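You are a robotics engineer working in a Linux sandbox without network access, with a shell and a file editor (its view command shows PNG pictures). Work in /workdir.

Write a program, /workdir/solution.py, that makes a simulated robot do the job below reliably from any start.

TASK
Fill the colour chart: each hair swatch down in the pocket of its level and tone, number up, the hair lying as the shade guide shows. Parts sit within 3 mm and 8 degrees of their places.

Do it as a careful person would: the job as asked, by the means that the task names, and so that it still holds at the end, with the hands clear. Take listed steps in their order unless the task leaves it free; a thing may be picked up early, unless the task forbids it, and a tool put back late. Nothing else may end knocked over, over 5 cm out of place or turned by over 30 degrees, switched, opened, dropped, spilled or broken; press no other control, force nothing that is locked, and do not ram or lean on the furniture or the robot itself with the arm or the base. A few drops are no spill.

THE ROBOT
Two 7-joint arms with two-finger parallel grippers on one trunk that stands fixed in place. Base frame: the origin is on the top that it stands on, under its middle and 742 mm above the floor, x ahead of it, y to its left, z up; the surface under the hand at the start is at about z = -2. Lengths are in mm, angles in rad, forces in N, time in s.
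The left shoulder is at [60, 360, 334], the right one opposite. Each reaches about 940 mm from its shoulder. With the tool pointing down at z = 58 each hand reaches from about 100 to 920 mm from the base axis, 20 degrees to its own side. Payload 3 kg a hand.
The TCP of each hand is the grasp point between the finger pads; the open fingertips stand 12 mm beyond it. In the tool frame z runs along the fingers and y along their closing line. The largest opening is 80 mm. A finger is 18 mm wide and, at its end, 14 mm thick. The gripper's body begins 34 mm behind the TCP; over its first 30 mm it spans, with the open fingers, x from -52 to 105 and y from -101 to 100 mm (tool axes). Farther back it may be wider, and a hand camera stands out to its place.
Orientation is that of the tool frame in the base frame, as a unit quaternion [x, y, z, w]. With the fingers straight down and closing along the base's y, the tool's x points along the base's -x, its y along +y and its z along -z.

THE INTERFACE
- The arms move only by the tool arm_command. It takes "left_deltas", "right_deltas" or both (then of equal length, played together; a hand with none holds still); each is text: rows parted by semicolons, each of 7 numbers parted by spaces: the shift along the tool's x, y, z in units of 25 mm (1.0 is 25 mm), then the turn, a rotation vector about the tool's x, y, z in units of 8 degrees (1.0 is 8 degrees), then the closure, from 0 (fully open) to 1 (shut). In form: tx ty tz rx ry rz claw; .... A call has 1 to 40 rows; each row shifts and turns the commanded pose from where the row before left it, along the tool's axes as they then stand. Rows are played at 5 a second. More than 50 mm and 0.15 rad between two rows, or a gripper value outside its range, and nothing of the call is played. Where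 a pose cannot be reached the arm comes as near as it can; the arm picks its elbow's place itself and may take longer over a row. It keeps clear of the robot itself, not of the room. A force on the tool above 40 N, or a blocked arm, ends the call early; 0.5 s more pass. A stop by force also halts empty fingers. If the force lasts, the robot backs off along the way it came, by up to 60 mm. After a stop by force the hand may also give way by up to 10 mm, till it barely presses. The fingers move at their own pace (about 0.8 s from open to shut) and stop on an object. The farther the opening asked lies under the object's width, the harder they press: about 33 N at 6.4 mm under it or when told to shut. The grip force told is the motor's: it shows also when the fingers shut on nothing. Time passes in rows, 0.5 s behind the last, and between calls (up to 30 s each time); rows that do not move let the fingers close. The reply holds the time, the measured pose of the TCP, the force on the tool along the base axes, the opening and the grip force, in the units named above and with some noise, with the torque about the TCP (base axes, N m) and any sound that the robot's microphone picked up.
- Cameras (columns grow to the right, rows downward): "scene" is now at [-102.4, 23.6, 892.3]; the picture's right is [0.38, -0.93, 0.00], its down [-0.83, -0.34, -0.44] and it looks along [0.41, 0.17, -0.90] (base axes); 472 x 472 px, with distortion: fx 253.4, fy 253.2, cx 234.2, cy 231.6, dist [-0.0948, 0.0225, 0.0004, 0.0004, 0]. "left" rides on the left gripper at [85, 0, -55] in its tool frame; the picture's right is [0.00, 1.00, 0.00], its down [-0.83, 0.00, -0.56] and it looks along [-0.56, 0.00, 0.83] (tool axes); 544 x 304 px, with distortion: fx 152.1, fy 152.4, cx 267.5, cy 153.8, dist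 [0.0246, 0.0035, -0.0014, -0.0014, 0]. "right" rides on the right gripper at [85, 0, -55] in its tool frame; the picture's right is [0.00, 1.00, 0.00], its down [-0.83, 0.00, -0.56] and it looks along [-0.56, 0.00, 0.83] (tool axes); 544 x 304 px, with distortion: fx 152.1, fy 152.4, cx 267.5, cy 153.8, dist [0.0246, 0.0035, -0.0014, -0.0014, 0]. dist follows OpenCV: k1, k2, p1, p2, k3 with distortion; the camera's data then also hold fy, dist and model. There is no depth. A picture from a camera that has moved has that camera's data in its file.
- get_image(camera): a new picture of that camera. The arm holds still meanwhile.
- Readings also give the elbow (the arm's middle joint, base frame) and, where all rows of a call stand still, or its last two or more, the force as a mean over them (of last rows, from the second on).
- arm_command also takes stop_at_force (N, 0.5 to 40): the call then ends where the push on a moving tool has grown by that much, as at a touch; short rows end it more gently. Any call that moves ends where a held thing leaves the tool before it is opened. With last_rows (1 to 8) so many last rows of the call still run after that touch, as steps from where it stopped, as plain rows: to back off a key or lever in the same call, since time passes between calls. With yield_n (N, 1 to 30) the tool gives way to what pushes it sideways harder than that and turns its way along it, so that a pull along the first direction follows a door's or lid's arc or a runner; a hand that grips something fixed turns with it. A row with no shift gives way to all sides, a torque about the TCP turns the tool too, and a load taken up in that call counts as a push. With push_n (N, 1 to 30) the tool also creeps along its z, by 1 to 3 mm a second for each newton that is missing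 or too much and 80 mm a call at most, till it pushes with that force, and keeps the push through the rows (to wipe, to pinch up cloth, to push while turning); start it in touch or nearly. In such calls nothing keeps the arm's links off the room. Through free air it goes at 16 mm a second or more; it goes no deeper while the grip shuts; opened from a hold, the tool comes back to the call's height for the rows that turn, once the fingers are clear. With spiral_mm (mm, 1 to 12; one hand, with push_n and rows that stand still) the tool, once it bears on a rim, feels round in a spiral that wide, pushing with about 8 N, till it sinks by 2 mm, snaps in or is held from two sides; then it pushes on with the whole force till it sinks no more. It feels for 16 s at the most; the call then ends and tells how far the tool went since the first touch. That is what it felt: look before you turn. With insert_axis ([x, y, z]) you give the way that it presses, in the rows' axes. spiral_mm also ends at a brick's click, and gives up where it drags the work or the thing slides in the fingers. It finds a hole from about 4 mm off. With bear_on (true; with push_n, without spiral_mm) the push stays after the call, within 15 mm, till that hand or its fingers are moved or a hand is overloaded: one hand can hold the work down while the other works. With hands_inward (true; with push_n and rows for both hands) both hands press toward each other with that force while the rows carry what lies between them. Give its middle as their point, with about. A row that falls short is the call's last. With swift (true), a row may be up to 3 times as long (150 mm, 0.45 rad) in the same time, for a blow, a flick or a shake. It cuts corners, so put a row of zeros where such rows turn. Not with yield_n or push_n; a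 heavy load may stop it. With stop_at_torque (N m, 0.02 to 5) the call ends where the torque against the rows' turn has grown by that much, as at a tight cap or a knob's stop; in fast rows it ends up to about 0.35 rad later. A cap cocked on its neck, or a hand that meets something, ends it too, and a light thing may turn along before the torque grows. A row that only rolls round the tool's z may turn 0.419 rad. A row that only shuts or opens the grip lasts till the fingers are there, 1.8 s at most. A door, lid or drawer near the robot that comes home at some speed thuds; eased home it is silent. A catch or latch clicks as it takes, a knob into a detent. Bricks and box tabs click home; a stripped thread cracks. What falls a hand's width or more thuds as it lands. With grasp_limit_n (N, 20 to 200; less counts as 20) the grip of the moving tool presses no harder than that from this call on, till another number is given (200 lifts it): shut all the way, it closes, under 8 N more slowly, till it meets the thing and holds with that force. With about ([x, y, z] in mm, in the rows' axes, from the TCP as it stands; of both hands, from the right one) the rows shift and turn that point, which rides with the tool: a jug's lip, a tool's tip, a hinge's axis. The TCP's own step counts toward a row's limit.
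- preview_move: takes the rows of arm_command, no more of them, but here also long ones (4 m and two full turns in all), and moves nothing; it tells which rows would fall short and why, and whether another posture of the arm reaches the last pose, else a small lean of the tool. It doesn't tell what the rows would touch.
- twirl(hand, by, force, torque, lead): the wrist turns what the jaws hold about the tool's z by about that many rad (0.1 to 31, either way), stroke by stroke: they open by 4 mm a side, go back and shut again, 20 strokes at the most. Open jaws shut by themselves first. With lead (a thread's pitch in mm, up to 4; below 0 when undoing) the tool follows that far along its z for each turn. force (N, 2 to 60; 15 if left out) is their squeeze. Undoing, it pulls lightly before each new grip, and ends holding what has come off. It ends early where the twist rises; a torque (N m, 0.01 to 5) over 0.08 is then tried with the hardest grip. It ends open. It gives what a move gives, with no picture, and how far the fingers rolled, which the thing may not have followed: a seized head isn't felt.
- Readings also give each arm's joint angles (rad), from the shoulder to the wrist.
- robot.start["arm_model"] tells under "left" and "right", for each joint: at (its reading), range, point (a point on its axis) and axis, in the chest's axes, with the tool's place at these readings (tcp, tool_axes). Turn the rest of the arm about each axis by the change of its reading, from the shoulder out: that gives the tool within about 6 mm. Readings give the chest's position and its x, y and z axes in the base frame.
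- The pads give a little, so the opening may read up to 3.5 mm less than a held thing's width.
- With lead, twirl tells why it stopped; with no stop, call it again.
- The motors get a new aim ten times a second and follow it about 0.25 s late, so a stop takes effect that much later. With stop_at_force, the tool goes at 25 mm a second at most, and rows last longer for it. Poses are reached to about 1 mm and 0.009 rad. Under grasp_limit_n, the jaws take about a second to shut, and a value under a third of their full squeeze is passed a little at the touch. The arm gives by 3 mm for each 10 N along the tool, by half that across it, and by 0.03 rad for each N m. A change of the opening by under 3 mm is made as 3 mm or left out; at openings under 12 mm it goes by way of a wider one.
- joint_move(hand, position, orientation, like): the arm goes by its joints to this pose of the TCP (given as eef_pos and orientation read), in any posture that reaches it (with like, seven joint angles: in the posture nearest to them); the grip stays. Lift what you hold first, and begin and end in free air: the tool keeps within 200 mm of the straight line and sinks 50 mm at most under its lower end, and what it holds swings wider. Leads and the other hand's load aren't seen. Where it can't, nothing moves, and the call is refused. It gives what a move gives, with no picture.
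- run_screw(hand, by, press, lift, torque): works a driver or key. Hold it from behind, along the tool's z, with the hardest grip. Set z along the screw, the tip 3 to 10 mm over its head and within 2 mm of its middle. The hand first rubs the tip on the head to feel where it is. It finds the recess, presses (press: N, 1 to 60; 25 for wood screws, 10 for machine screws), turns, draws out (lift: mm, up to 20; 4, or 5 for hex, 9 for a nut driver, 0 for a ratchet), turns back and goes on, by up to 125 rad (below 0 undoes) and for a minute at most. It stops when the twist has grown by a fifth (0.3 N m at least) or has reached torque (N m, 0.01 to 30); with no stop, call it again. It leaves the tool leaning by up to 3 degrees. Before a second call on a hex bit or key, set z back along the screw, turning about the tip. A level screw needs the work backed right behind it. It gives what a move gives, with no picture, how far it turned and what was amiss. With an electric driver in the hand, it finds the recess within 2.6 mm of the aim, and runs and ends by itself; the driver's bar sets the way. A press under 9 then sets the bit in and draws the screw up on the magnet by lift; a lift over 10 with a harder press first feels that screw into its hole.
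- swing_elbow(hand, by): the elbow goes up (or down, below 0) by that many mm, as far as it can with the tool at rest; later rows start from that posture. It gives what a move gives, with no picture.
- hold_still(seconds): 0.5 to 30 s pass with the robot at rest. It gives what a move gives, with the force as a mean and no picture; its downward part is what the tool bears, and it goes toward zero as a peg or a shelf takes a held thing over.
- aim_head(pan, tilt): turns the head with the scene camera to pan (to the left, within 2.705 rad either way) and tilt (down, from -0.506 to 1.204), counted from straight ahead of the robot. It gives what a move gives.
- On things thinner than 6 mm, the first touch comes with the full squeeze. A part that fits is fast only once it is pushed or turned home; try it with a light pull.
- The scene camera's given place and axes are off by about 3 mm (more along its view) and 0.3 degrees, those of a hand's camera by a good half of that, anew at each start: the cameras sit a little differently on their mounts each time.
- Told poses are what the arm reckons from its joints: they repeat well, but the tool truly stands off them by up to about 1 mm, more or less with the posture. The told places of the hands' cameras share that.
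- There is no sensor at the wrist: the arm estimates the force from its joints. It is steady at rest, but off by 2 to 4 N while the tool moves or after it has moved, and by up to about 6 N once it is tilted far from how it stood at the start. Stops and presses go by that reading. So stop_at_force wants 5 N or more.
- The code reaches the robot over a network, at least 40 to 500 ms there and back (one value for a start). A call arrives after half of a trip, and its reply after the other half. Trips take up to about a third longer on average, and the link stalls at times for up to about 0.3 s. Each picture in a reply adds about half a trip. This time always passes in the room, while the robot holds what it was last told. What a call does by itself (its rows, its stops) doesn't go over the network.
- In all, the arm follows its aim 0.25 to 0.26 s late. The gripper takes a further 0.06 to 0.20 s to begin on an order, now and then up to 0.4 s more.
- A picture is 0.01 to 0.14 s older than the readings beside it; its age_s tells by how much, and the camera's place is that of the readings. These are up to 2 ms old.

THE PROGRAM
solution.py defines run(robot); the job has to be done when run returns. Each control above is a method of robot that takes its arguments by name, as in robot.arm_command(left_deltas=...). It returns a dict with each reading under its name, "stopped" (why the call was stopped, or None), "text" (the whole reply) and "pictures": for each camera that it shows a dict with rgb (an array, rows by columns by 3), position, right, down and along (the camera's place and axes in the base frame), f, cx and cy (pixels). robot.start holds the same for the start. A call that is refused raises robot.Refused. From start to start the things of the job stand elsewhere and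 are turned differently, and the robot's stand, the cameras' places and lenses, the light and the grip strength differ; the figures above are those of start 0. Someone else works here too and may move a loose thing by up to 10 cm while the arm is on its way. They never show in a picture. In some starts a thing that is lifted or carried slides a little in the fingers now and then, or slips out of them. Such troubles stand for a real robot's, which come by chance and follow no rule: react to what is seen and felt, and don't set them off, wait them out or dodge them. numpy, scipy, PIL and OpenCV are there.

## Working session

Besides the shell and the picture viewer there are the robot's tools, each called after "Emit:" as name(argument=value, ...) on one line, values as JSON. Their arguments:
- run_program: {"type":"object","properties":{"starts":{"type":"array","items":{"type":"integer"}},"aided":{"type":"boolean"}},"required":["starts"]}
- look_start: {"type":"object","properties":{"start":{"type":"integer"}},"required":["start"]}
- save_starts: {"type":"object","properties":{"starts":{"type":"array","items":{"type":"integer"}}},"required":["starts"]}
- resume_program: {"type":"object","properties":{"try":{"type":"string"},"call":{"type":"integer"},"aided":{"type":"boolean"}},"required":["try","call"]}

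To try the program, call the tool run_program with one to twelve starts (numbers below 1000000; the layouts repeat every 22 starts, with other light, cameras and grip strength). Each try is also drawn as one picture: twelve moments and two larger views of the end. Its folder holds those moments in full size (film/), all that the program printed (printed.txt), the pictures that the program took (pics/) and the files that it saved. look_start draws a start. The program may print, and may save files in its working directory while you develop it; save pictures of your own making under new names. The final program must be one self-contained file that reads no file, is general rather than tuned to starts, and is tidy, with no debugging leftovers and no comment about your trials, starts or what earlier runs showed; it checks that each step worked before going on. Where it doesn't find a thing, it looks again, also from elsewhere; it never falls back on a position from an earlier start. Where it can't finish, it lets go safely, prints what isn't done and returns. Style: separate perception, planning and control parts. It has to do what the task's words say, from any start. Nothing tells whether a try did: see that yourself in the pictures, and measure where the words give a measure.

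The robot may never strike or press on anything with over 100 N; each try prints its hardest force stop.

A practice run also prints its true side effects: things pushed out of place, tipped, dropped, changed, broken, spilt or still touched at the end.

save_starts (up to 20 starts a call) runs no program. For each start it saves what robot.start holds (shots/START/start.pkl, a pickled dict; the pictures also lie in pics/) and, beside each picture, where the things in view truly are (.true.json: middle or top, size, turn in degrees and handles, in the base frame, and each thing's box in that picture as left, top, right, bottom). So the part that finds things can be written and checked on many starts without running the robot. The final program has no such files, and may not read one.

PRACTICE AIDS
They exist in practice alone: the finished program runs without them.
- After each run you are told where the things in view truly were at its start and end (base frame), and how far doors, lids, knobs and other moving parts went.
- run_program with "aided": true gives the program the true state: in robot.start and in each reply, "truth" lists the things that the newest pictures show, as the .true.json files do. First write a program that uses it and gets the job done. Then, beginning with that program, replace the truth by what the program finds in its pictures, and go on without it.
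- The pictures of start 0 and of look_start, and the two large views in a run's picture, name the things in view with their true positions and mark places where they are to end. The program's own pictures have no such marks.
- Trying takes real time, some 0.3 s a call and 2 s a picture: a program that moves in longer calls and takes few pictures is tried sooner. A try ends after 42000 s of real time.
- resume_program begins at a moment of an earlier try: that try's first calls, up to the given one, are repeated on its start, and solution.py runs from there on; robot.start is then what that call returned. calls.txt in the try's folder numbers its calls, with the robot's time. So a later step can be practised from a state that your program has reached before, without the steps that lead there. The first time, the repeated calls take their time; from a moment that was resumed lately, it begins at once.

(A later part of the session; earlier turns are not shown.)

```bash
cd /workdir/dev; head -370 src/b_perception.py
```

```text
# ----------------------------------------------------------------------------
# Perception
# ----------------------------------------------------------------------------

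# Bold digits in thousandths of the font size: lines (x0, y0, x1, y1, pen) and
# elliptic arcs (x, y, x radius, y radius, from degrees, to degrees, pen).
GLYPHS = {
    "0": [(278, 402, 173, 243, 0, 180, 60), (278, 286, 173, 243, 180, 360, 60), (110, 286, 110, 402, 74), (446, 286, 446, 402, 74)],
    "1": [(122, 52, 467, 52, 68), (301, 60, 301, 635, 71), (264, 638, 111, 537, 42)],
    "3": [(271, 505, 165, 140, -89, 164, 58), (274, 189, 179, 145, -165, 94, 62)],
    "4": [(392, 47, 392, 637, 66), (339, 646, 60, 226, 28), (78, 192, 490, 192, 69)],
    "6": [(289, 217, 172, 174, 0, 360, 61), (296, 358, 197, 288, 47, 211, 58)],
    "8": [(278, 513, 164, 143, 0, 360, 53), (278, 199, 182, 160, 0, 360, 54)],
    ".": [(139, 58, 139, 91, 85)],
}
NIB, DIGIT_HEIGHT, DIGIT_ADVANCE = (21, 45), 688, 556
TEXEL = 0.25
SWATCH_TEXT_WIDTH = 17.6
PAD_OUTLINE = (8.9, 9.0, -4.8, 10.3)
GUIDE_LIP = 10.0
LEGIBLE = 0.9
TILTED, OVERTURNED = 0.1, 0.8
EDGE_NOISE, LEAST_SHAPE_SCORE = 0.004, 0.43


class View:
    """A picture together with the camera that took it."""

    def __init__(self, picture, mount=np.eye(4), blur=0.9):
        axes = np.column_stack([picture["right"], picture["down"], picture["along"]])
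        self.pose = pose_of(picture["position"], Rotation.from_matrix(axes).as_rotvec()) @ mount
        self.focal = np.array([picture["f"], picture.get("fy", picture["f"])])
        self.centre = np.array([picture["cx"], picture["cy"]])
        self.distortion = picture.get("dist", np.zeros(5))
        self.blur = blur
        self.rgb = np.asarray(picture["rgb"], np.float32)
        self.grey = self.rgb.mean(2)
        red, green, blue = cv2.split(cv2.GaussianBlur(self.rgb, (0, 0), 0.7))
        self.teal = 2 * (green - red) / (red + green + blue + 30)
        self.open = np.ones(self.grey.shape, np.uint8)

    def project(self, points):
        local = (points - place_of(self.pose)) @ self.pose[:3, :3]
        depth = np.maximum(local[..., 2], 1e-3)
        x, y = np.clip(local[..., 0] / depth, -4, 4), np.clip(local[..., 1] / depth, -4, 4)
        k1, k2, p1, p2, k3 = self.distortion
        r2 = x * x + y * y
        gain = 1 + r2 * (k1 + r2 * (k2 + r2 * k3))
        bent = [x * gain + 2 * p1 * x * y + p2 * (r2 + 2 * x * x), y * gain + 2 * p2 * x * y + p1 * (r2 + 2 * y * y)]
        return np.stack(bent, -1) * self.focal + self.centre

    def sample(self, image, points):
        return pixel_values(image, self.project(points))

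    def sees(self, points):
        pixels = self.project(points)
        return ndimage.map_coordinates(self.open, [pixels[..., 1], pixels[..., 0]], order=0) > 0

    def hide(self, points):
        """Leave out what lies behind the convex body with these corners."""
        cv2.fillConvexPoly(self.open, cv2.convexHull(np.round(self.project(points)).astype(np.int32)), 0)

    def hide_gripper(self, tool, opening):
        for side in (-1, 1):
            tip = grid((-11, 11), side * (opening / 2 + np.array([0, 16])), (-7, 13))
            root = grid((-12, 12), side * (opening / 2 + np.array([0, 29])), (-36, -20))
            self.hide(transform(tool, np.vstack([tip, root])))
        for y in span(100, 20):
            self.hide(transform(tool, grid((-22, 24), (y - 11, y + 11), (-60, -32))))

    def hide_swatch(self, pose):
        self.hide(transform(pose, np.vstack([corners(BLOCK_BOX, 2), corners(HAIR_BOX, 2)])))

    def hide_balls(self, balls):
        directions = unit(grid(*[(-1, 0, 1)] * 3))
        for *centre, radius in balls[transform(inverse(self.pose), balls[:, :3])[:, 2] > 150]:
            self.hide(centre + radius * directions)

    def stretch(self, pose):
        """Pixels per mm along the x and y of a frame, as the columns of a matrix."""
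        pixels = self.project(transform(pose, [(0, 0, 0), (1, 0, 0), (0, 1, 0)]))
        return (pixels[1:] - pixels[0]).T

    def sharpness(self, pose):
        """Resolved points per mm in the plane of a frame, in its worse direction."""
        return np.linalg.svd(self.stretch(pose), compute_uv=False)[-1] / self.blur


def pixel_values(image, pixels):
    return ndimage.map_coordinates(image, [pixels[..., 1], pixels[..., 0]], float, order=1, mode="nearest")


def texel_axes(size):
    return np.meshgrid(span(size[0] / 2, TEXEL), span(size[1] / 2, TEXEL), indexing="ij")


def draw_rectangle(size, width, depth):
    x, y = texel_axes(size)
    return np.clip((width / 2 - abs(x)) / TEXEL + 0.5, 0, 1) * np.clip((depth / 2 - abs(y)) / TEXEL + 0.5, 0, 1)


def text_advance(text):
    return DIGIT_ADVANCE * (len(text) - text.count(".") / 2)


def draw_text(size, text, font_size):
    """Share of ink in each texel of a patch with the text in its middle."""
    ink = np.zeros((DIGIT_HEIGHT + 200, int(text_advance(text)) + 200), np.uint8)
    for index, letter in enumerate(text):
        left = 100 + int(text_advance(text[:index]))
        for x, y, *rest, pen in GLYPHS[letter]:
            if len(rest) == 2:
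                cv2.line(ink, (left + x, 100 + y), (left + rest[0], 100 + rest[1]), 1, pen)
            else:
                cv2.ellipse(ink, (left + x, 100 + y), rest[:2], 0, rest[2], rest[3], 1, pen)
    scale = 1000 / font_size
    smooth = cv2.blur(cv2.dilate(ink, np.ones(NIB, np.uint8)).astype(np.float32), (int(TEXEL * scale) | 1,) * 2)
    return pixel_values(smooth, np.stack(texel_axes(size), -1) * scale + np.array(ink.shape[::-1]) / 2)


class Pattern:
    """A flat patch that shows one of several known images."""

    def __init__(self, images, window, step, shadows=False):
        self.images = np.asarray(images, np.float32)
        self.points = grid(span(window[0] / 2, step), span(window[1] / 2, step), [0])
        middle = np.array(self.images.shape[1:]) // 2
        self.texels = tuple((np.round(self.points[:, :2] / TEXEL).astype(int) + middle).T)
        self.shading = np.linalg.qr(np.hstack([self.points + UP] + shadows * [self.points[:, :1] ** 2]))[0]

    def normalised(self, values):
        """Values without their brightness, contrast and even shading."""
        return unit(values - values @ self.shading @ self.shading.T)

    def expected(self, view, pose):
        """The images as that camera would blur them."""
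        pixels = grid(span(4, TEXEL), span(4, TEXEL)) @ view.stretch(pose).T
        kernel = np.exp(-0.5 * (length(pixels) / view.blur) ** 2).reshape(len(span(4, TEXEL)), -1)
        blurred = [cv2.filter2D(image, -1, kernel / kernel.sum()) for image in self.images]
        return self.normalised(np.array([image[self.texels] for image in blurred]))

    def seen(self, view, poses):
        return self.normalised(view.sample(view.grey, transform(poses, self.points)))

    def match(self, view, poses):
        """Correlation with each image, for one pose or for a stack of nearby poses."""
        typical = poses if poses.ndim == 2 else poses[len(poses) // 2]
        return self.seen(view, poses) @ self.expected(view, typical).T

    def in_sight(self, view, pose, share=0.99):
        facing = unit(place_of(view.pose) - place_of(pose)) @ pose[:3, 2] > 0.15
        return facing and view.sees(transform(pose, self.points)).mean() >= share


def draw_swatch_top(shade, size=(30, 30)):
    ink = draw_text(size, shade, 1000 * SWATCH_TEXT_WIDTH / text_advance(shade))
    return 0.45 + 0.55 * draw_rectangle(size, BLOCK_WIDTH, BLOCK_DEPTH) - 0.9 * ink


NUMBER = Pattern([draw_swatch_top(shade) for shade in SHADES], (17, 11), 0.5, shadows=True)
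NUMBER_PLACE = shift(z=BLOCK_HEIGHT)
RIM = Pattern([draw_rectangle((44, 40), 28.4, 24.4) - draw_rectangle((44, 40), 21.6, 17.6)], (34, 30), 1)
RIM_PLACE = shift(z=RIM_HEIGHT - 0.4)
LEVEL_HEADING = Pattern([-draw_text((40, 30), level, 23) for level in LEVELS], (30, 18), 1)
LEVEL_PLACES = [shift(x - 0.5, -171, BOARD_HEIGHT) for x in COLUMN_X]
TONE_HEADING = Pattern([-draw_text((40, 36), tone, 30.5) for tone in TONES], (30, 26), 1)
TONE_PLACES = [shift(-121.1, y - 4.7, BOARD_HEIGHT) for y in ROW_Y]
RULE = Pattern([-draw_rectangle((20, 16), 30, 0.7)], (10, 6), 0.5)
RULE_PLACES = [shift(x, y - 54.85, BOARD_HEIGHT) for x in span(92, 46) for y in ROW_Y]


def refine(pose, spread, clues, prior=None):
    """Fit a thing's pose to clues (view, pattern, image index, place on the thing).

    spread tells how far it may be off the prior along and about its own axes.
    """
    spread = np.asarray(spread, float)
    free = np.flatnonzero(spread)
    prior = pose if prior is None else prior
    expected = [pattern.expected(view, pose @ place)[index] for view, pattern, index, place in clues]

    def posed(values):
        change = np.zeros(6)
        change[free] = values * spread[free]
        return prior @ pose_of(change[:3], change[3:])

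    def misfit(values):
        trial = posed(values)
        seen = [pattern.seen(view, trial @ place) for view, pattern, _, place in clues]
        return np.concatenate([a - b for a, b in zip(seen, expected)] + [0.02 * values])

    start = np.r_[place_of(inverse(prior) @ pose), turn_between(prior, pose)][free] / spread[free]
    return posed(least_squares(misfit, start + 1e-3, method="lm", xtol=1e-4, ftol=1e-6, max_nfev=200).x)


def climb(score, start, steps, halvings=4):
    """Pattern search for the best of a score that takes a stack of parameter rows."""
    best, steps = np.asarray(start, float), np.asarray(steps, float)
    around = grid(*[(0, -1, 1)] * len(best))
    for _ in range(80):
        trials = best + around * steps
        scores = score(trials)
        best = trials[scores.argmax()]
        if scores.argmax() == 0:
            steps, halvings = steps / 2, halvings - 1
            if halvings < 0:
                break
    return best, scores.max()


def find_camera_mount(views, tools):
    """How far a hand camera sits off its told place, from the edges of the open finger pads."""
    half, back, top, tip = PAD_OUTLINE
    share = np.linspace(0.25, 0.8, 8)[:, None]
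    edges, outward = [], []
    for side in (-1, 1):
        inner, outer = side * (FULL_OPENING / 2 + 1), side * (FULL_OPENING / 2 + back)
        line = np.array([(half, inner, tip), (half, outer, tip), (half, outer, top), (-half, outer, top), (-half, inner, top)])
        edges += [a + share * (b - a) for a, b in zip(line, line[1:])]
        outward += [(0, 0, 1), (0, side, 0), (0, side, 0), (-1.5, 0, 0)]
    edges, outward = np.array(edges), 0.6 * np.array(outward)[:, None]

    def contrast(mounts):
        steps = []
        for view, tool in zip(views, tools):
            offsets = (mounts @ view.pose[:3, :3].T)[:, None, None]
            light, dark = (view.sample(view.grey, transform(tool, edges + s * outward) - offsets) for s in (1, -1))
            steps.append(np.arcsinh((light - dark) / 10).mean((1, 2)))
        return np.mean(steps, 0)

    trials = grid(span(6, 0.6), span(6, 0.6), span(9, 1))
    return pose_of(climb(contrast, trials[contrast(trials).argmax()], (0.3, 0.3, 0.5))[0])


def table_likeness(view):
    """Picture with 1 where the table's teal shows and 0 where something else does."""
    values = view.teal[(view.open > 0) & (view.grey > 30)]
    table = np.median(values[values > np.percentile(values, 97) - 0.1])
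    return np.clip((view.teal - table + 0.15) / 0.1, 0, 1)


def outline_samples(outline, gap, count=12):
    """Points just inside and just outside the edges of a flat counter-clockwise outline."""
    outline = np.asarray(outline, float)
    normal = unit(np.cross(outline[1] - outline[0], outline[2] - outline[1]))
    share = np.linspace(0.04, 0.96, count)[:, None]
    on = np.vstack([a + share * (b - a) for a, b in zip(outline, outline[1:])])
    inward = np.repeat(unit(np.cross(normal, np.diff(outline, axis=0))), count, 0)
    return on + gap * inward, on - gap * inward


def find_outline(view, outline, height, trials):
    """The level pose, near one of the trials (x, y, yaw), at which an outline stands out from the table."""
    table = table_likeness(view)

    def contrast(rows, gaps):
        poses = level_pose(rows[:, 0], rows[:, 1], height, rows[:, 2])
        scores = []
        for gap in gaps:
            inside, outside = (view.sample(table, transform(poses, p)) for p in outline_samples(outline, gap))
            scores.append((outside * (1 - inside) - inside).mean(1))
        return np.mean(scores, 0)

    rough = np.concatenate([contrast(part, [18]) for part in np.array_split(trials, 20)])
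    fine = functools.partial(contrast, gaps=(3, 7, 14))
    fits = [climb(fine, start, (6, 6, 0.03)) for start in trials[np.argsort(-rough)[:5]]]
    (x, y, yaw), score = max(fits, key=lambda fit: fit[1])
    return level_pose(x, y, height, yaw) if score > 0.3 else None


def find_chart_outline(view):
    """Rough pose of the chart, taken to face the robot."""
    (x0, y0, _), (x1, y1, z) = BOARD_BOX
    outline = [(x0, y0, z), (x1, y0, z), (x1, y1, z), (x0, y1, z), (x0, y0, z)]
    return find_outline(view, outline, -5.0, grid(np.arange(150, 750, 20), span(500, 20), span(1.5, 0.1) - np.pi / 2))


def find_guide(view, chart):
    """Pose of the shade guide's foot, from the lower part of its leaning face."""
    x, y, z = GUIDE_WIDTH / 2, GUIDE_DEPTH / 4, GUIDE_HEIGHT / 4
    outline = np.array([(-x, y, z), (-x, 0, 0), (0, 0, 0), (x, 0, 0), (x, y, z)]) + (0, GUIDE_LIP, 0)
    trials = grid(np.arange(200, 900, 20), span(600, 20), yaw_of(chart.pose) + span(0.8, 0.08))
    return find_outline(view, outline, chart.table, trials)


def guide_corners(guide, margin=0.0):
    section = [(-margin, 0), (GUIDE_DEPTH + margin, 0), (GUIDE_DEPTH, GUIDE_HEIGHT + margin)]
    return transform(guide, [(s * (GUIDE_WIDTH / 2 + margin), y, z) for s in (-1, 1) for y, z in section])


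def chart_clues(view, chart, filled=()):
    """The chart's marks in sight: headings, empty pockets and the numbers in filled ones."""
    marks = [(LEVEL_HEADING, LEVELS.index(level), place) for level, place in zip(chart.levels, LEVEL_PLACES)]
    marks += [(TONE_HEADING, TONES.index(tone), place) for tone, place in zip(chart.tones, TONE_PLACES)]
    for index, shade in enumerate(SHADES):
        seat = chart.seat(shade)
        marks.append((NUMBER, index, seat @ NUMBER_PLACE) if shade in filled else (RIM, 0, seat @ RIM_PLACE))
    return [(view, *mark) for mark in marks if mark[0].in_sight(view, chart.pose @ mark[2])]


def clue_scores(clues, poses):
    return np.array([pattern.match(view, poses @ place)[..., index] for view, pattern, index, place in clues])


def locate_chart(view, rough):
    """Exact pose of the chart from its pockets' rims, or None."""
    clues = [clue for clue in chart_clues(view, Chart(rough)) if clue[1] is RIM]
    if len(clues) < 6:
        return None

    def score(rows):
        return clue_scores(clues, rough @ level_pose(*rows.T)).mean(0)

    trials = grid(span(15, 2.5), span(15, 2.5), [0], span(0.03, 0.03))
    best, _ = climb(score, trials[score(trials).argmax()], (1.5, 1.5, 3, 0.01), 1)
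    pose = refine(rough @ level_pose(*best), (5, 5, 5, 0, 0, 0.05), clues)
    return pose if np.median(clue_scores(clues, pose)) > 0.6 else None


def read_headings(views, pose, pattern, places, names):
    """The order of the chart's levels or tones, or None where it can't be read."""
    scores = np.zeros((len(places), len(names)))
    near = pose_of(grid(span(2, 1), span(2, 1), [0]))
    for view, (row, place) in itertools.product(views, enumerate(places)):
        if pattern.in_sight(view, pose @ place):
            scores[row] = np.maximum(scores[row], pattern.match(view, pose @ place @ near).max(0))
    rows, order = linear_sum_assignment(-scores)
    return tuple(names[i] for i in order) if np.sort(scores[rows, order])[1] > 0.75 else None


def read_chart(views, rough):
    """The chart as the last of these views shows it, with its headings, or None."""
    pose = locate_chart(views[-1], rough)
    if pose is None:
        return None
    levels = read_headings(views, pose, LEVEL_HEADING, LEVEL_PLACES, LEVELS)
    tones = read_headings(views, pose, TONE_HEADING, TONE_PLACES, TONES)
    return Chart(pose, levels, tones) if levels and tones else None


def find_blur(view, chart):
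    """The blur, in pixels, with which this camera shows the chart's headings."""
    clues = [clue for clue in chart_clues(view, chart) if clue[1] is not RIM]
    scores = {view.blur: 0.0}
    for view.blur in np.arange(0.5, 1.7, 0.1) if clues else ():
        scores[view.blur] = clue_scores(clues, chart.pose).mean()
    view.blur = max(scores, key=scores.get)
    return view.blur


def find_camera_lean(view, tool, chart):
    """The turn of a hand camera about the fingers that makes the chart lie level, and the chart's pose then."""
    seen = refine(chart.pose, (5, 5, 5, 0.01, 0.01, 0.02), chart_clues(view, chart))
    turn = pose_of(place_of(tool), np.cross(seen[:3, 2], UP)) @ pose_of(-place_of(tool))
    return inverse(view.pose) @ turn @ view.pose, level_pose(*place_of(turn @ seen), yaw_of(seen))


def locate_pocket(view, chart, shade, filled):
    """Pose of one pocket as this camera sees it, from the marks between it and the camera."""
    seat = chart.seat(shade)
    middle = (place_of(seat) + place_of(inverse(chart.pose) @ view.pose)) / 2
    clues = chart_clues(view, chart, filled)
    clues += [(view, RULE, 0, place) for place in RULE_PLACES if RULE.in_sight(view, chart.pose @ place)]
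    clues = [clue for clue in clues if length((place_of(clue[3]) - middle)[:2]) < 105]
    if sum(clue[1] not in (NUMBER, RULE) for clue in clues) >= 2:
        clues = [clue for clue in clues if clue[1] is not NUMBER]
    pose = chart.pose
    for least in (-1, 0.7):
        clues = [clue for clue, score in zip(clues, clue_scores(clues, pose)) if score > least]
        if len(clues) < 2:
```

```bash
cd /workdir/dev; tail -n +371 src/b_perception.py
```

```text
            return chart.pose @ seat
        pose = refine(pose, (1, 1, 1, 0, 0, 0.005), clues, chart.pose)
    return pose @ seat


@dataclass
class Reading:
    """A swatch's number as one picture shows it."""

    pose: np.ndarray
    scores: np.ndarray
    sharpness: float

    @property
    def shade(self):
        return SHADES[self.scores.argmax()]

    @property
    def evidence(self):
        """Log-likelihood of each shade against the best one."""
        misfit = np.log(1.02 - self.scores)
        return min(self.sharpness, 2.0) ** 2 * (misfit.min() - misfit)


def number_clues(views, shade):
    return [(view, NUMBER, SHADES.index(shade), NUMBER_PLACE) for view in views]


def fit_number(view, starts, lean):
    """The reading that fits best, from a starting pose for each of a few likely shades."""
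    poses = [refine(start, (3, 3, 1 + 10 * lean, lean, lean, 0.2), number_clues([view], shade)) for shade, start in starts]
    matches = np.array([NUMBER.match(view, pose @ NUMBER_PLACE) for pose in poses])
    best = poses[matches.max(1).argmax()]
    return Reading(best, matches.max(0), view.sharpness(best @ NUMBER_PLACE))


def read_number(view, guess):
    """Read the number of a block that lies near the guess, any way round, level or tilted."""
    steps = grid(span(2, 1), span(2, 1), [0], span(0.24, 0.12))
    trials = [guess @ level_pose(0, 0, 0, quarter * np.pi / 2) @ level_pose(*steps.T) for quarter in range(4)]
    rough = np.vstack([NUMBER.match(view, poses @ NUMBER_PLACE) for poses in trials])
    if rough.max() < 0.55:
        return None
    likely = np.argsort(-rough.max(0))[:4]
    reading = fit_number(view, [(SHADES[i], np.vstack(trials)[rough[:, i].argmax()]) for i in likely], 0)
    tilted = fit_number(view, [(reading.shade, reading.pose)], 0.3)
    if tilt_of(tilted.pose) > TILTED and 1 - tilted.scores.max() < 0.8 * (1 - reading.scores.max()):
        reading = fit_number(view, [(SHADES[i], tilted.pose) for i in np.argsort(-tilted.scores)[:4]], 0.3)
    least = 0.92 if tilt_of(reading.pose) > TILTED else 0.88
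    return reading if reading.scores.max() > least and legible(view, reading.pose, -0.03) else None


def legible(view, pose, spare=0.0):
    return NUMBER.in_sight(view, pose @ NUMBER_PLACE, 0.9 + spare) and view.sharpness(pose @ NUMBER_PLACE) > LEGIBLE + spare


def find_numbers(view, chart, around, reach):
    """Readings of all blocks that stand number up within reach of a point."""
    axis = span(reach + 15, 1.0)
    points = grid(around[0] + axis, around[1] + axis, [0]).reshape(len(axis), len(axis), 3)
    points[..., 2] = chart.floor(points) + BLOCK_HEIGHT
    top_view = view.sample(view.grey, points).astype(np.float32)
    block = ndimage.gaussian_filter(NUMBER.images.mean(0), 0.9 / TEXEL)
    yaws = np.arange(0, 180, 15)
    turned = [ndimage.rotate(block, yaw, reshape=False, order=1, mode="nearest")[8:-8:4, 8:-8:4] for yaw in yaws]
    matches = np.array([cv2.matchTemplate(top_view, image, cv2.TM_CCOEFF_NORMED) for image in turned])
    border = len(turned[0]) // 2
    points = points[border:-border, border:-border]
    best = matches.max(0) * view.sees(points)
    peaks = np.argwhere((best == ndimage.maximum_filter(best, 11)) & (best > 0.4))
    readings = []
    for i, j in sorted(peaks, key=lambda peak: -best[tuple(peak)])[:16]:
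        guess = level_pose(*(points[i, j] - BLOCK_HEIGHT * UP), np.radians(yaws[matches[:, i, j].argmax()]))
        known = any(length(place_of(other.pose) - place_of(guess)) < 14 for other in readings)
        if not known and legible(view, guess):
            readings += filter(None, [read_number(view, guess)])
    return readings


def find_held(view, tool, held, shade):
    """The held swatch's pose in the tool's frame, in case it has slid between the fingers."""
    believed, clues = tool @ held, number_clues([view], shade)
    y, z, pitch = grid(span(9, 1), span(8, 2), span(0.45, 0.15)).T
    trials = believed @ NUMBER_PLACE @ pose_of(np.c_[0 * y, y, z], pitch[:, None] * (1, 0, 0)) @ inverse(NUMBER_PLACE)
    starts = [believed, *trials[np.argsort(-clue_scores(clues, trials)[0])[:2]]]
    fits = [refine(start, (0.5, 3, 3, 0.15, 0.01, 0.02), clues, believed) for start in starts]
    seen = max(fits, key=lambda fit: clue_scores(clues, fit)[0])
    slide, turn = place_of(inverse(believed) @ seen) * (0, 1, 1), turn_between(believed, seen) * (1, 0, 0)
    slid = clue_scores(clues, seen)[0] > 0.85 and (length(slide) > 2 or length(turn) > TILTED)
    return held @ pose_of(slide, turn) if slid else held


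def edge_map(view, blur):
    """For each pixel a complex number: twice the direction of the edge there, 1 long if it is a clear one."""
    down, right = np.gradient(np.log(cv2.GaussianBlur(view.rgb, (0, 0), 0.7) + 20), axis=(0, 1))
    doubled = (down - 1j * right) ** 2
    return ndimage.gaussian_filter(view.open * doubled.sum(2) / (abs(doubled).sum(2) + EDGE_NOISE), blur)


def block_edges():
    """The block's edges as rows of points, and the normals of the two faces at each."""
    half = np.array([BLOCK_WIDTH, BLOCK_DEPTH, BLOCK_HEIGHT]) / 2
    lines, normals = [], []
    for axis, a, b in itertools.product(range(3), (-1, 1), (-1, 1)):
        lines.append(np.roll(grid(np.linspace(-0.9, 0.9, len(HAIR_SECTIONS)), [a], [b]), axis, 1) * half + BLOCK_MIDDLE)
        normals.append(np.roll([(0, a, 0), (0, 0, b)], axis, 1))
    return np.array(lines), np.array(normals)


BLOCK_EDGES, EDGE_FACES = block_edges()


def hair_outlines(towards):
    """The two lines that bound the hair, seen from each of these directions."""
    y, z, wide, thick = HAIR_SECTIONS.T
    halves = np.column_stack([wide, 0 * y, thick])
    outward = unit(np.cross(towards, (0, 1, 0))[:, None] * halves) * halves
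    return np.column_stack([0 * y, y, z]) + np.stack([outward, -outward], 1)


def shape_scores(views, edge_maps, poses):
    """How well the pictures' edges follow the block and the hair of a swatch at each pose, 1 at best."""
    found, sought = np.zeros((2, 2, len(poses)))
    for view, edges in zip(views, edge_maps):
        towards = unit(np.einsum("ni,nij->nj", place_of(view.pose) - place_of(poses), poses[:, :3, :3]) - BLOCK_MIDDLE)
        facing = (EDGE_FACES @ towards.T).max(1).T > 0.1
        for part, (lines, shown) in enumerate([(BLOCK_EDGES, facing[..., None]), (hair_outlines(towards), 1)]):
            pixels = view.project(transform(poses[:, None], lines))
            middles = np.clip((pixels[:, :, 1:] + pixels[:, :, :-1] + 1) / 2, 0, np.array(edges.shape[::-1]) - 1).astype(int)
            steps = np.diff(pixels, axis=2) @ (1, 1j) + 1e-6
            weights = shown * np.minimum(abs(steps), 4) * (0.2 + 0.8 * view.open[middles[..., 1], middles[..., 0]])
            found[part] += (weights * (edges[middles[..., 1], middles[..., 0]] * steps.conj() / steps).real).sum((1, 2))
            sought[part] += weights.sum((1, 2))
    shares = found / (sought + 5)
    return (shares.mean(0) + shares.min(0)) / 2


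def find_bright_faces(views, chart, around, reach, count):
    """Places over the table or the chart where all pictures show something as light and wide as a block."""
    axis, heights = span(reach, 2.5), chart.table + np.arange(15, 56, 2.5)
    points = grid(around[0] + axis, around[1] + axis, heights).reshape(len(axis), len(axis), -1, 3)
    light = np.zeros(points.shape[:3])
    for view in views:
        white = np.log(ndimage.grey_opening(cv2.GaussianBlur(view.rgb.min(2), (0, 0), 0.7), 5) + 10)
        standing_out = ndimage.gaussian_filter(np.clip(white - ndimage.grey_opening(white, 41), 0, 0.3), 3.5)
        light += np.sqrt(np.where(view.sees(points), view.sample(standing_out, points), 0.05))
    peaks = light == ndimage.maximum_filter(light, 7)
    return points[peaks][np.argsort(-light[peaks])[:count]]


def likely_attitudes():
    """The ways round that a fallen swatch may lie, or stand on its end."""
    yaws = np.arange(40) * np.pi / 20
    angles = np.vstack([grid(yaws, span(0.6, 0.2), np.arange(12) * np.pi / 6), grid(yaws, [-np.pi / 2], [0])])
    return pose_of(turn=Rotation.from_euler("ZXY", angles).as_rotvec())


def find_shape(views, chart, around, reach, known):
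    """Pose of a swatch that lies any way up near a point and is none of the known ones, or None."""
    rough, fine = ([edge_map(view, blur) for view in views] for blur in (2.2, 0.8))
    taken = np.array([*map(block_middle, known), 1000 * UP])

    def possible(places):
        return (length(places[:, None] - taken).min(1) > 12) & (places[:, 2] > chart.floor(places) + 4)

    def score(blocks, edge_maps):
        return shape_scores(views, edge_maps, blocks @ pose_of(-BLOCK_MIDDLE)) * possible(place_of(blocks))

    places = find_bright_faces(views, chart, around, reach, 30) - BLOCK_MIDDLE
    trials = [moved(likely_attitudes(), place) for place in places[possible(places)][:6]]
    if not trials:
        return None
    blocks = np.vstack([poses[np.argsort(-score(poses, rough))[:24]] for poses in trials])
    random = np.random.default_rng(0)
    for size in np.geomspace(3.5, 0.3, 24):
        nudges = size * np.vstack([np.zeros(6), random.normal(size=(30, 6))])
        trials = blocks[:, None] @ pose_of(0.6 * nudges[:, :3], nudges[:, 3:] * (0.035, 0.07, 0.035))
        scores = score(trials.reshape(-1, 4, 4), rough if size > 1.2 else fine).reshape(len(blocks), -1)
        kept = np.argsort(-scores.max(1))[:int(0.8 * len(blocks)) + 3]
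        blocks = trials[kept, scores[kept].argmax(1)]
    return blocks[0] @ pose_of(-BLOCK_MIDDLE) if scores.max() > LEAST_SHAPE_SCORE else None


def find_table(view, chart):
    """The smallest rectangle round all that shows of the table top."""
    points = grid(np.arange(-500, 1300, 10), span(1100, 10), [chart.table]).reshape(180, -1, 3)
    top = (view.sample(table_likeness(view), points) > 0.5) & view.sees(points)
    labels, _ = ndimage.label(ndimage.binary_opening(top, iterations=2))
    points = points[(np.bincount(labels.ravel())[labels] > 150) & (labels > 0)]
    angle = np.radians(cv2.minAreaRect(points[:, :2].astype(np.float32))[2])
    frame = level_pose(0, 0, chart.table, yaw_of(chart.pose) + wrapped(4 * (angle - yaw_of(chart.pose))) / 4)
    local = transform(inverse(frame), points)
    return Table(frame @ pose_of((local.max(0) + local.min(0)) / 2), np.ptp(local, axis=0)[:2] / 2)


def find_spots(view, table):
    """Middles of the swatch-sized things on the table: those seen whole, and those partly hidden."""
    step = 3.0
    x, y = (span(half - 30, step) for half in table.half)
    points = transform(table.pose, grid(x, y, [10])).reshape(len(x), len(y), 3)
    seen = view.sees(points)
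    labels, count = ndimage.label(ndimage.binary_opening(seen & (view.sample(table_likeness(view), points) < 0.6)))
    border = ~ndimage.binary_erosion(seen, iterations=2)
    whole, partial = [], []
    for blob in (labels == label for label in range(1, count + 1)):
        if 200 < blob.sum() * step ** 2 < 8000:
            (partial if border[blob].mean() > 0.2 else whole).append(points[blob].mean(0) - 10 * UP)
    return whole, partial


@dataclass(eq=False)
class Swatch:
    """What is known about one swatch. It has no shade until its number has been read."""

    pose: np.ndarray
    evidence: np.ndarray = 0.0
    sharpness: float = 0.0

    @property
    def shade(self):
        return SHADES[self.evidence.argmax()] if np.any(self.evidence) else None

    @property
    def level(self):
        return self.shade is not None and tilt_of(self.pose) < TILTED

    def __str__(self):
        return f"swatch {self.shade}" if self.shade else "an overturned swatch"

    def take_in(self, view, reading):
        """Add a reading; a fainter one than before changes the pose only where it clearly disagrees with it."""
        known, seen = (place_of(pose @ NUMBER_PLACE) for pose in (self.pose, reading.pose))
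        aside = length(np.cross(seen - known, unit(place_of(view.pose) - known)))
        if reading.sharpness > 0.85 * self.sharpness or aside > 2.5 or not self.lies_at(reading.pose, 8, 0.15):
            self.pose, self.sharpness = reading.pose, reading.sharpness
        self.evidence = self.evidence + reading.evidence

    def lies_at(self, pose, distance, angle):
        return length(block_middle(self.pose) - block_middle(pose)) < distance and length(turn_between(self.pose, pose)) < angle

    def distance(self, point):
        """How far a point is from the swatch's middle line, seen from above."""
        return length(transform(self.pose, grid([0], range(-40, 1, 5), [8]))[:, :2] - point[:2]).min()


def locate_swatch(views, swatch):
    """The pose that fits a swatch's number in all of these pictures."""
    lean = 0.0 if swatch.level else 0.3
    return refine(swatch.pose, (3, 3, 1 + 10 * lean, lean, lean, 0.2), number_clues(views, swatch.shade))


class Scene:
    """All that has been seen so far."""

    def __init__(self, table, chart, guide):
        self.table, self.chart, self.guide = table, chart, guide
        self.swatches = []

    def seated(self, swatch):
        if not swatch.level:
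            return False
        error = inverse(self.chart.pocket(swatch.shade)) @ swatch.pose
        return length(place_of(error) * (1, 1, 0.7)) < 2.8 and abs(yaw_of(error)) < 0.12

    def filled(self):
        return {swatch.shade for swatch in self.swatches if self.seated(swatch)}

    def loose(self):
        return [swatch for swatch in self.swatches if not self.seated(swatch)]

    def astray(self):
        """The loose swatches that lie on the chart, wholly or in part."""
        raised = [swatch for swatch in self.loose() if not swatch.level or swatch.pose[2, 3] > self.chart.table + BOARD_HEIGHT / 2]
        return [swatch for swatch in raised if self.chart.floor(transform(swatch.pose, corners(SWATCH_BOX))).max() > self.chart.table]

    def near(self, point, distance):
        return sorted((swatch for swatch in self.swatches if swatch.distance(point) < distance), key=lambda swatch: swatch.distance(point))

    def lacking(self):
        """How many swatches are unaccounted for."""
        return max(0, len(SHADES) - len({swatch.shade or swatch for swatch in self.swatches}))

    def doubles(self):
        counts = collections.Counter(swatch.shade for swatch in self.swatches)
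        return [swatch for swatch in self.swatches if swatch.shade and counts[swatch.shade] > 1]

    def forget(self, swatch):
        self.swatches = [known for known in self.swatches if known is not swatch]

    def note(self, view, around, reach):
        """Take in the numbers that a picture shows near a point; tells which swatches those are."""
        seen = []
        for reading in find_numbers(view, self.chart, around, reach):
            swatch = next((known for known in self.swatches if known.lies_at(reading.pose, 10, 0.5)), None)
            if swatch is None:
                swatch = Swatch(reading.pose)
                self.swatches = [known for known in self.swatches if not known.lies_at(reading.pose, 14, 4)] + [swatch]
            swatch.take_in(view, reading)
            seen.append(swatch)
        return seen

    def note_shape(self, views, around):
        """Take in a swatch that these pictures show near a point, but not its number."""
        pose = find_shape(views, self.chart, around, 90, [swatch.pose for swatch in self.swatches])
        if pose is not None:
            self.swatches.append(Swatch(pose))

    def spots(self, view):
        """Places on the table where a picture shows something that may be a swatch, whole or in part."""
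        view.hide(transform(self.chart.pose, corners(BOARD_BOX, 6)))
        view.hide(transform(self.chart.pose, corners(TABS_BOX, 6)))
        view.hide(guide_corners(self.guide, 8))
        view.hide(corners(POST_FOOT_BOX))
        view.hide(corners(POST_PLATE, 4))
        for plate in ARM_PLATES:
            view.hide(corners(plate, 4))
        return find_spots(view, self.table)

    def least_seen(self, views, tried):
        """The place on the table, near the chart and not yet tried, of which these pictures show least."""
        points = transform(self.chart.pose, grid(span(660, 15), span(480, 15), [10])).reshape(len(span(660, 15)), -1, 3)
        free = (self.table.edge_distance(points) > 30) & (self.chart.floor(points) == self.chart.table) & (points[..., 0] > -100)
        free &= box_distance(transform(inverse(self.guide), points), GUIDE_BOX) > 0
        for box in (POST_FOOT_BOX, *ARM_PLATES):
            free &= box_distance(points[..., :2], np.array(box)[:, :2]) > 0
        for place in tried:
            free &= length(points - place) > 90
        unseen = free * 0.1 ** np.sum([view.sees(points) for view in views], 0)
        likely = np.exp(-(length(points - place_of(self.chart.pose)) / 500) ** 4)
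        chance = ndimage.gaussian_filter(unseen * likely, 3) * unseen ** 0.1
        return points[np.unravel_index(chance.argmax(), chance.shape)]
```

```bash
cd /workdir/dev; cat t_scene.py; cat common.py; ls ../shots | tr '\n' ' '; df -h /workdir | tail -1
```

```text
from common import load,truth,pickle
from sol import *
import time
out={};ims=[]
for i in range(22):
    s=load(i);t=time.time();v=View(s['pictures']['scene']);T=truth(i)
    c=find_chart_outline(v);c[2,3]=T[0]['foot_top_z'][0];g=find_guide(v,Chart(c));o=find_table(v,Chart(c))
    out[i]=(c,g,(o.pose,o.half))
    gt=[t for t in T if t['name']!='hair swatch']
    print(i,place_of(c).round(),np.degrees(yaw_of(c)).round(1),'guide',place_of(inverse(c)@g).round(),np.degrees(yaw_of(g)).round(1),(place_of(g@shift(0,96.5))[:2]-gt[0]['centre'][:2]).round() if gt else '',gt[0]['yaw'] if gt else '','%.1fs'%(time.time()-t))
    im=s['pictures']['scene']['rgb'][:,:,::-1].copy()
    for P in (transform(c,corners(BOARD_BOX)),guide_corners(g),transform(o.pose,grid((-1,1),(-1,1),[0])*(*o.half,0))):
        cv2.polylines(im,[cv2.convexHull(v.project(P).round().astype(np.int32))],True,(0,0,255))
    ims.append(im[60:360,60:420])
pickle.dump(out,open('scenes.pkl','wb'))
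ims+= [ims[0]*0]*3
cv2.imwrite('../tmp/a.png',np.vstack([np.hstack(ims[r*5:r*5+5]) for r in range(5)]))
import pickle,json,numpy as np,cv2
def load(i): return pickle.load(open(f'/workdir/shots/{i}/start.pkl','rb'))
def truth(i):
    out={}
    for c in ('scene','left','right'):
        for t in json.load(open(f'/workdir/shots/{i}/pics/000_{c}.true.json'))['things']:
            out[(t['name'],)+tuple(t.get('centre',t.get('top',[])))]=t
    return list(out.values())+[dict(name='hair swatch',centre=[x,y,5],yaw=a) for x,y,a in HIDDEN.get(i,[])]
HIDDEN={3: [(225.0, -449.0, 19.0)], 12: [(236.0, 546.0, -171.0), (94.0, 532.0, 9.0)], 14: [(150.0, 454.0, -104.0)], 16: [(209.0, 512.0, 169.0)], 18: [(167.0, 513.0, -162.0)]}
def project(p,P):
    P=np.asarray(P,float)-np.asarray(p['position'])
    z=P@np.asarray(p['along']); x=P@np.asarray(p['right'])/z; y=P@np.asarray(p['down'])/z
    k1,k2,p1,p2,k3=p['dist']; r2=x*x+y*y; g=1+k1*r2+k2*r2*r2+k3*r2**3
    u=(x*g+2*p1*x*y+p2*(r2+2*x*x))*p['f']+p['cx']; v=(y*g+p1*(r2+2*y*y)+2*p2*x*y)*p['fy']+p['cy']
    u=np.where(z>0,u,-1e4)
    return np.stack([u,v],-1)
def topview(p,x0,x1,y0,y1,z,s):
    # picture up = +x, picture left = +y
    X,Y=np.meshgrid(np.arange(x1,x0,-s),np.arange(y1,y0,-s),indexing='ij')
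    uv=project(p,np.stack([X,Y,np.full_like(X,z)],-1).astype(float)).astype(np.float32)
    return cv2.remap(p['rgb'],uv[...,0],uv[...,1],cv2.INTER_CUBIC)
def loadpic(path):
    p=json.load(open(path[:-4]+'.json')); p['rgb']=cv2.imread(path)[:,:,::-1].copy()
    for k in ('position','right','down','along','dist'): p[k]=np.array(p[k],float)
    return p
0 1 10 11 12 13 14 15 16 17 18 19 2 20 21 3 4 5 6 7 8 9 /dev/vda        252G  3.5G   78G   5% /
```

Emit:
save_starts(starts=[1000,1001,1002,1003,1004,1005,1006,1007,1008,1009,1010,1011,1012,1013,1014,1015,1016,1017,1018,1019])

```text
shots/1000: start.pkl, pics/000_scene.true.json, pics/000_right.true.json, pics/000_left.true.json
shots/1001: start.pkl, pics/000_scene.true.json, pics/000_right.true.json, pics/000_left.true.json
shots/1002: start.pkl, pics/000_scene.true.json, pics/000_right.true.json, pics/000_left.true.json
shots/1003: start.pkl, pics/000_scene.true.json, pics/000_right.true.json, pics/000_left.true.json
shots/1004: start.pkl, pics/000_scene.true.json, pics/000_right.true.json, pics/000_left.true.json
shots/1005: start.pkl, pics/000_scene.true.json, pics/000_right.true.json, pics/000_left.true.json
shots/1006: start.pkl, pics/000_scene.true.json, pics/000_right.true.json, pics/000_left.true.json
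shots/1007: start.pkl, pics/000_scene.true.json, pics/000_right.true.json, pics/000_left.true.json
shots/1008: start.pkl, pics/000_scene.true.json, pics/000_right.true.json, pics/000_left.true.json
shots/1009: start.pkl, pics/000_scene.true.json, pics/000_right.true.json, pics/000_left.true.json
shots/1010: start.pkl, pics/000_scene.true.json, pics/000_right.true.json, pics/000_left.true.json
shots/1011: start.pkl, pics/000_scene.true.json, pics/000_right.true.json, pics/000_left.true.json
shots/1012: start.pkl, pics/000_scene.true.json, pics/000_right.true.json, pics/000_left.true.json
shots/1013: start.pkl, pics/000_scene.true.json, pics/000_right.true.json, pics/000_left.true.json
shots/1014: start.pkl, pics/000_scene.true.json, pics/000_right.true.json, pics/000_left.true.json
shots/1015: start.pkl, pics/000_scene.true.json, pics/000_right.true.json, pics/000_left.true.json
shots/1016: start.pkl, pics/000_scene.true.json, pics/000_right.true.json, pics/000_left.true.json
shots/1017: start.pkl, pics/000_scene.true.json, pics/000_right.true.json, pics/000_left.true.json
shots/1018: start.pkl, pics/000_scene.true.json, pics/000_right.true.json, pics/000_left.true.json
shots/1019: start.pkl, pics/000_scene.true.json, pics/000_right.true.json, pics/000_left.true.json
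```

Emit:
save_starts(starts=[1020,1021,1022,1023,1024,1025,1026,1027,1028,1029,1030,1031,1032,1033,1034,1035,1036,1037,1038,1039])

```text
shots/1020: start.pkl, pics/000_scene.true.json, pics/000_right.true.json, pics/000_left.true.json
shots/1021: start.pkl, pics/000_scene.true.json, pics/000_right.true.json, pics/000_left.true.json
shots/1022: start.pkl, pics/000_scene.true.json, pics/000_right.true.json, pics/000_left.true.json
shots/1023: start.pkl, pics/000_scene.true.json, pics/000_right.true.json, pics/000_left.true.json
shots/1024: start.pkl, pics/000_scene.true.json, pics/000_right.true.json, pics/000_left.true.json
shots/1025: start.pkl, pics/000_scene.true.json, pics/000_right.true.json, pics/000_left.true.json
shots/1026: start.pkl, pics/000_scene.true.json, pics/000_right.true.json, pics/000_left.true.json
shots/1027: start.pkl, pics/000_scene.true.json, pics/000_right.true.json, pics/000_left.true.json
shots/1028: start.pkl, pics/000_scene.true.json, pics/000_right.true.json, pics/000_left.true.json
shots/1029: start.pkl, pics/000_scene.true.json, pics/000_right.true.json, pics/000_left.true.json
shots/1030: start.pkl, pics/000_scene.true.json, pics/000_right.true.json, pics/000_left.true.json
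shots/1031: start.pkl, pics/000_scene.true.json, pics/000_right.true.json, pics/000_left.true.json
shots/1032: start.pkl, pics/000_scene.true.json, pics/000_right.true.json, pics/000_left.true.json
shots/1033: start.pkl, pics/000_scene.true.json, pics/000_right.true.json, pics/000_left.true.json
shots/1034: start.pkl, pics/000_scene.true.json, pics/000_right.true.json, pics/000_left.true.json
shots/1035: start.pkl, pics/000_scene.true.json, pics/000_right.true.json, pics/000_left.true.json
shots/1036: start.pkl, pics/000_scene.true.json, pics/000_right.true.json, pics/000_left.true.json
shots/1037: start.pkl, pics/000_scene.true.json, pics/000_right.true.json, pics/000_left.true.json
shots/1038: start.pkl, pics/000_scene.true.json, pics/000_right.true.json, pics/000_left.true.json
shots/1039: start.pkl, pics/000_scene.true.json, pics/000_right.true.json, pics/000_left.true.json
```

Emit:
save_starts(starts=[1040,1041,1042,1043,1044,1045,1046,1047,1048,1049,1050,1051,1052,1053,1054,1055,1056,1057,1058,1059])

```text
shots/1040: start.pkl, pics/000_scene.true.json, pics/000_right.true.json, pics/000_left.true.json
shots/1041: start.pkl, pics/000_scene.true.json, pics/000_right.true.json, pics/000_left.true.json
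shots/1042: start.pkl, pics/000_scene.true.json, pics/000_right.true.json, pics/000_left.true.json
shots/1043: start.pkl, pics/000_scene.true.json, pics/000_right.true.json, pics/000_left.true.json
shots/1044: start.pkl, pics/000_scene.true.json, pics/000_right.true.json, pics/000_left.true.json
shots/1045: start.pkl, pics/000_scene.true.json, pics/000_right.true.json, pics/000_left.true.json
shots/1046: start.pkl, pics/000_scene.true.json, pics/000_right.true.json, pics/000_left.true.json
shots/1047: start.pkl, pics/000_scene.true.json, pics/000_right.true.json, pics/000_left.true.json
shots/1048: start.pkl, pics/000_scene.true.json, pics/000_right.true.json, pics/000_left.true.json
shots/1049: start.pkl, pics/000_scene.true.json, pics/000_right.true.json, pics/000_left.true.json
shots/1050: start.pkl, pics/000_scene.true.json, pics/000_right.true.json, pics/000_left.true.json
shots/1051: start.pkl, pics/000_scene.true.json, pics/000_right.true.json, pics/000_left.true.json
shots/1052: start.pkl, pics/000_scene.true.json, pics/000_right.true.json, pics/000_left.true.json
shots/1053: start.pkl, pics/000_scene.true.json, pics/000_right.true.json, pics/000_left.true.json
shots/1054: start.pkl, pics/000_scene.true.json, pics/000_right.true.json, pics/000_left.true.json
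shots/1055: start.pkl, pics/000_scene.true.json, pics/000_right.true.json, pics/000_left.true.json
shots/1056: start.pkl, pics/000_scene.true.json, pics/000_right.true.json, pics/000_left.true.json
shots/1057: start.pkl, pics/000_scene.true.json, pics/000_right.true.json, pics/000_left.true.json
shots/1058: start.pkl, pics/000_scene.true.json, pics/000_right.true.json, pics/000_left.true.json
shots/1059: start.pkl, pics/000_scene.true.json, pics/000_right.true.json, pics/000_left.true.json
```

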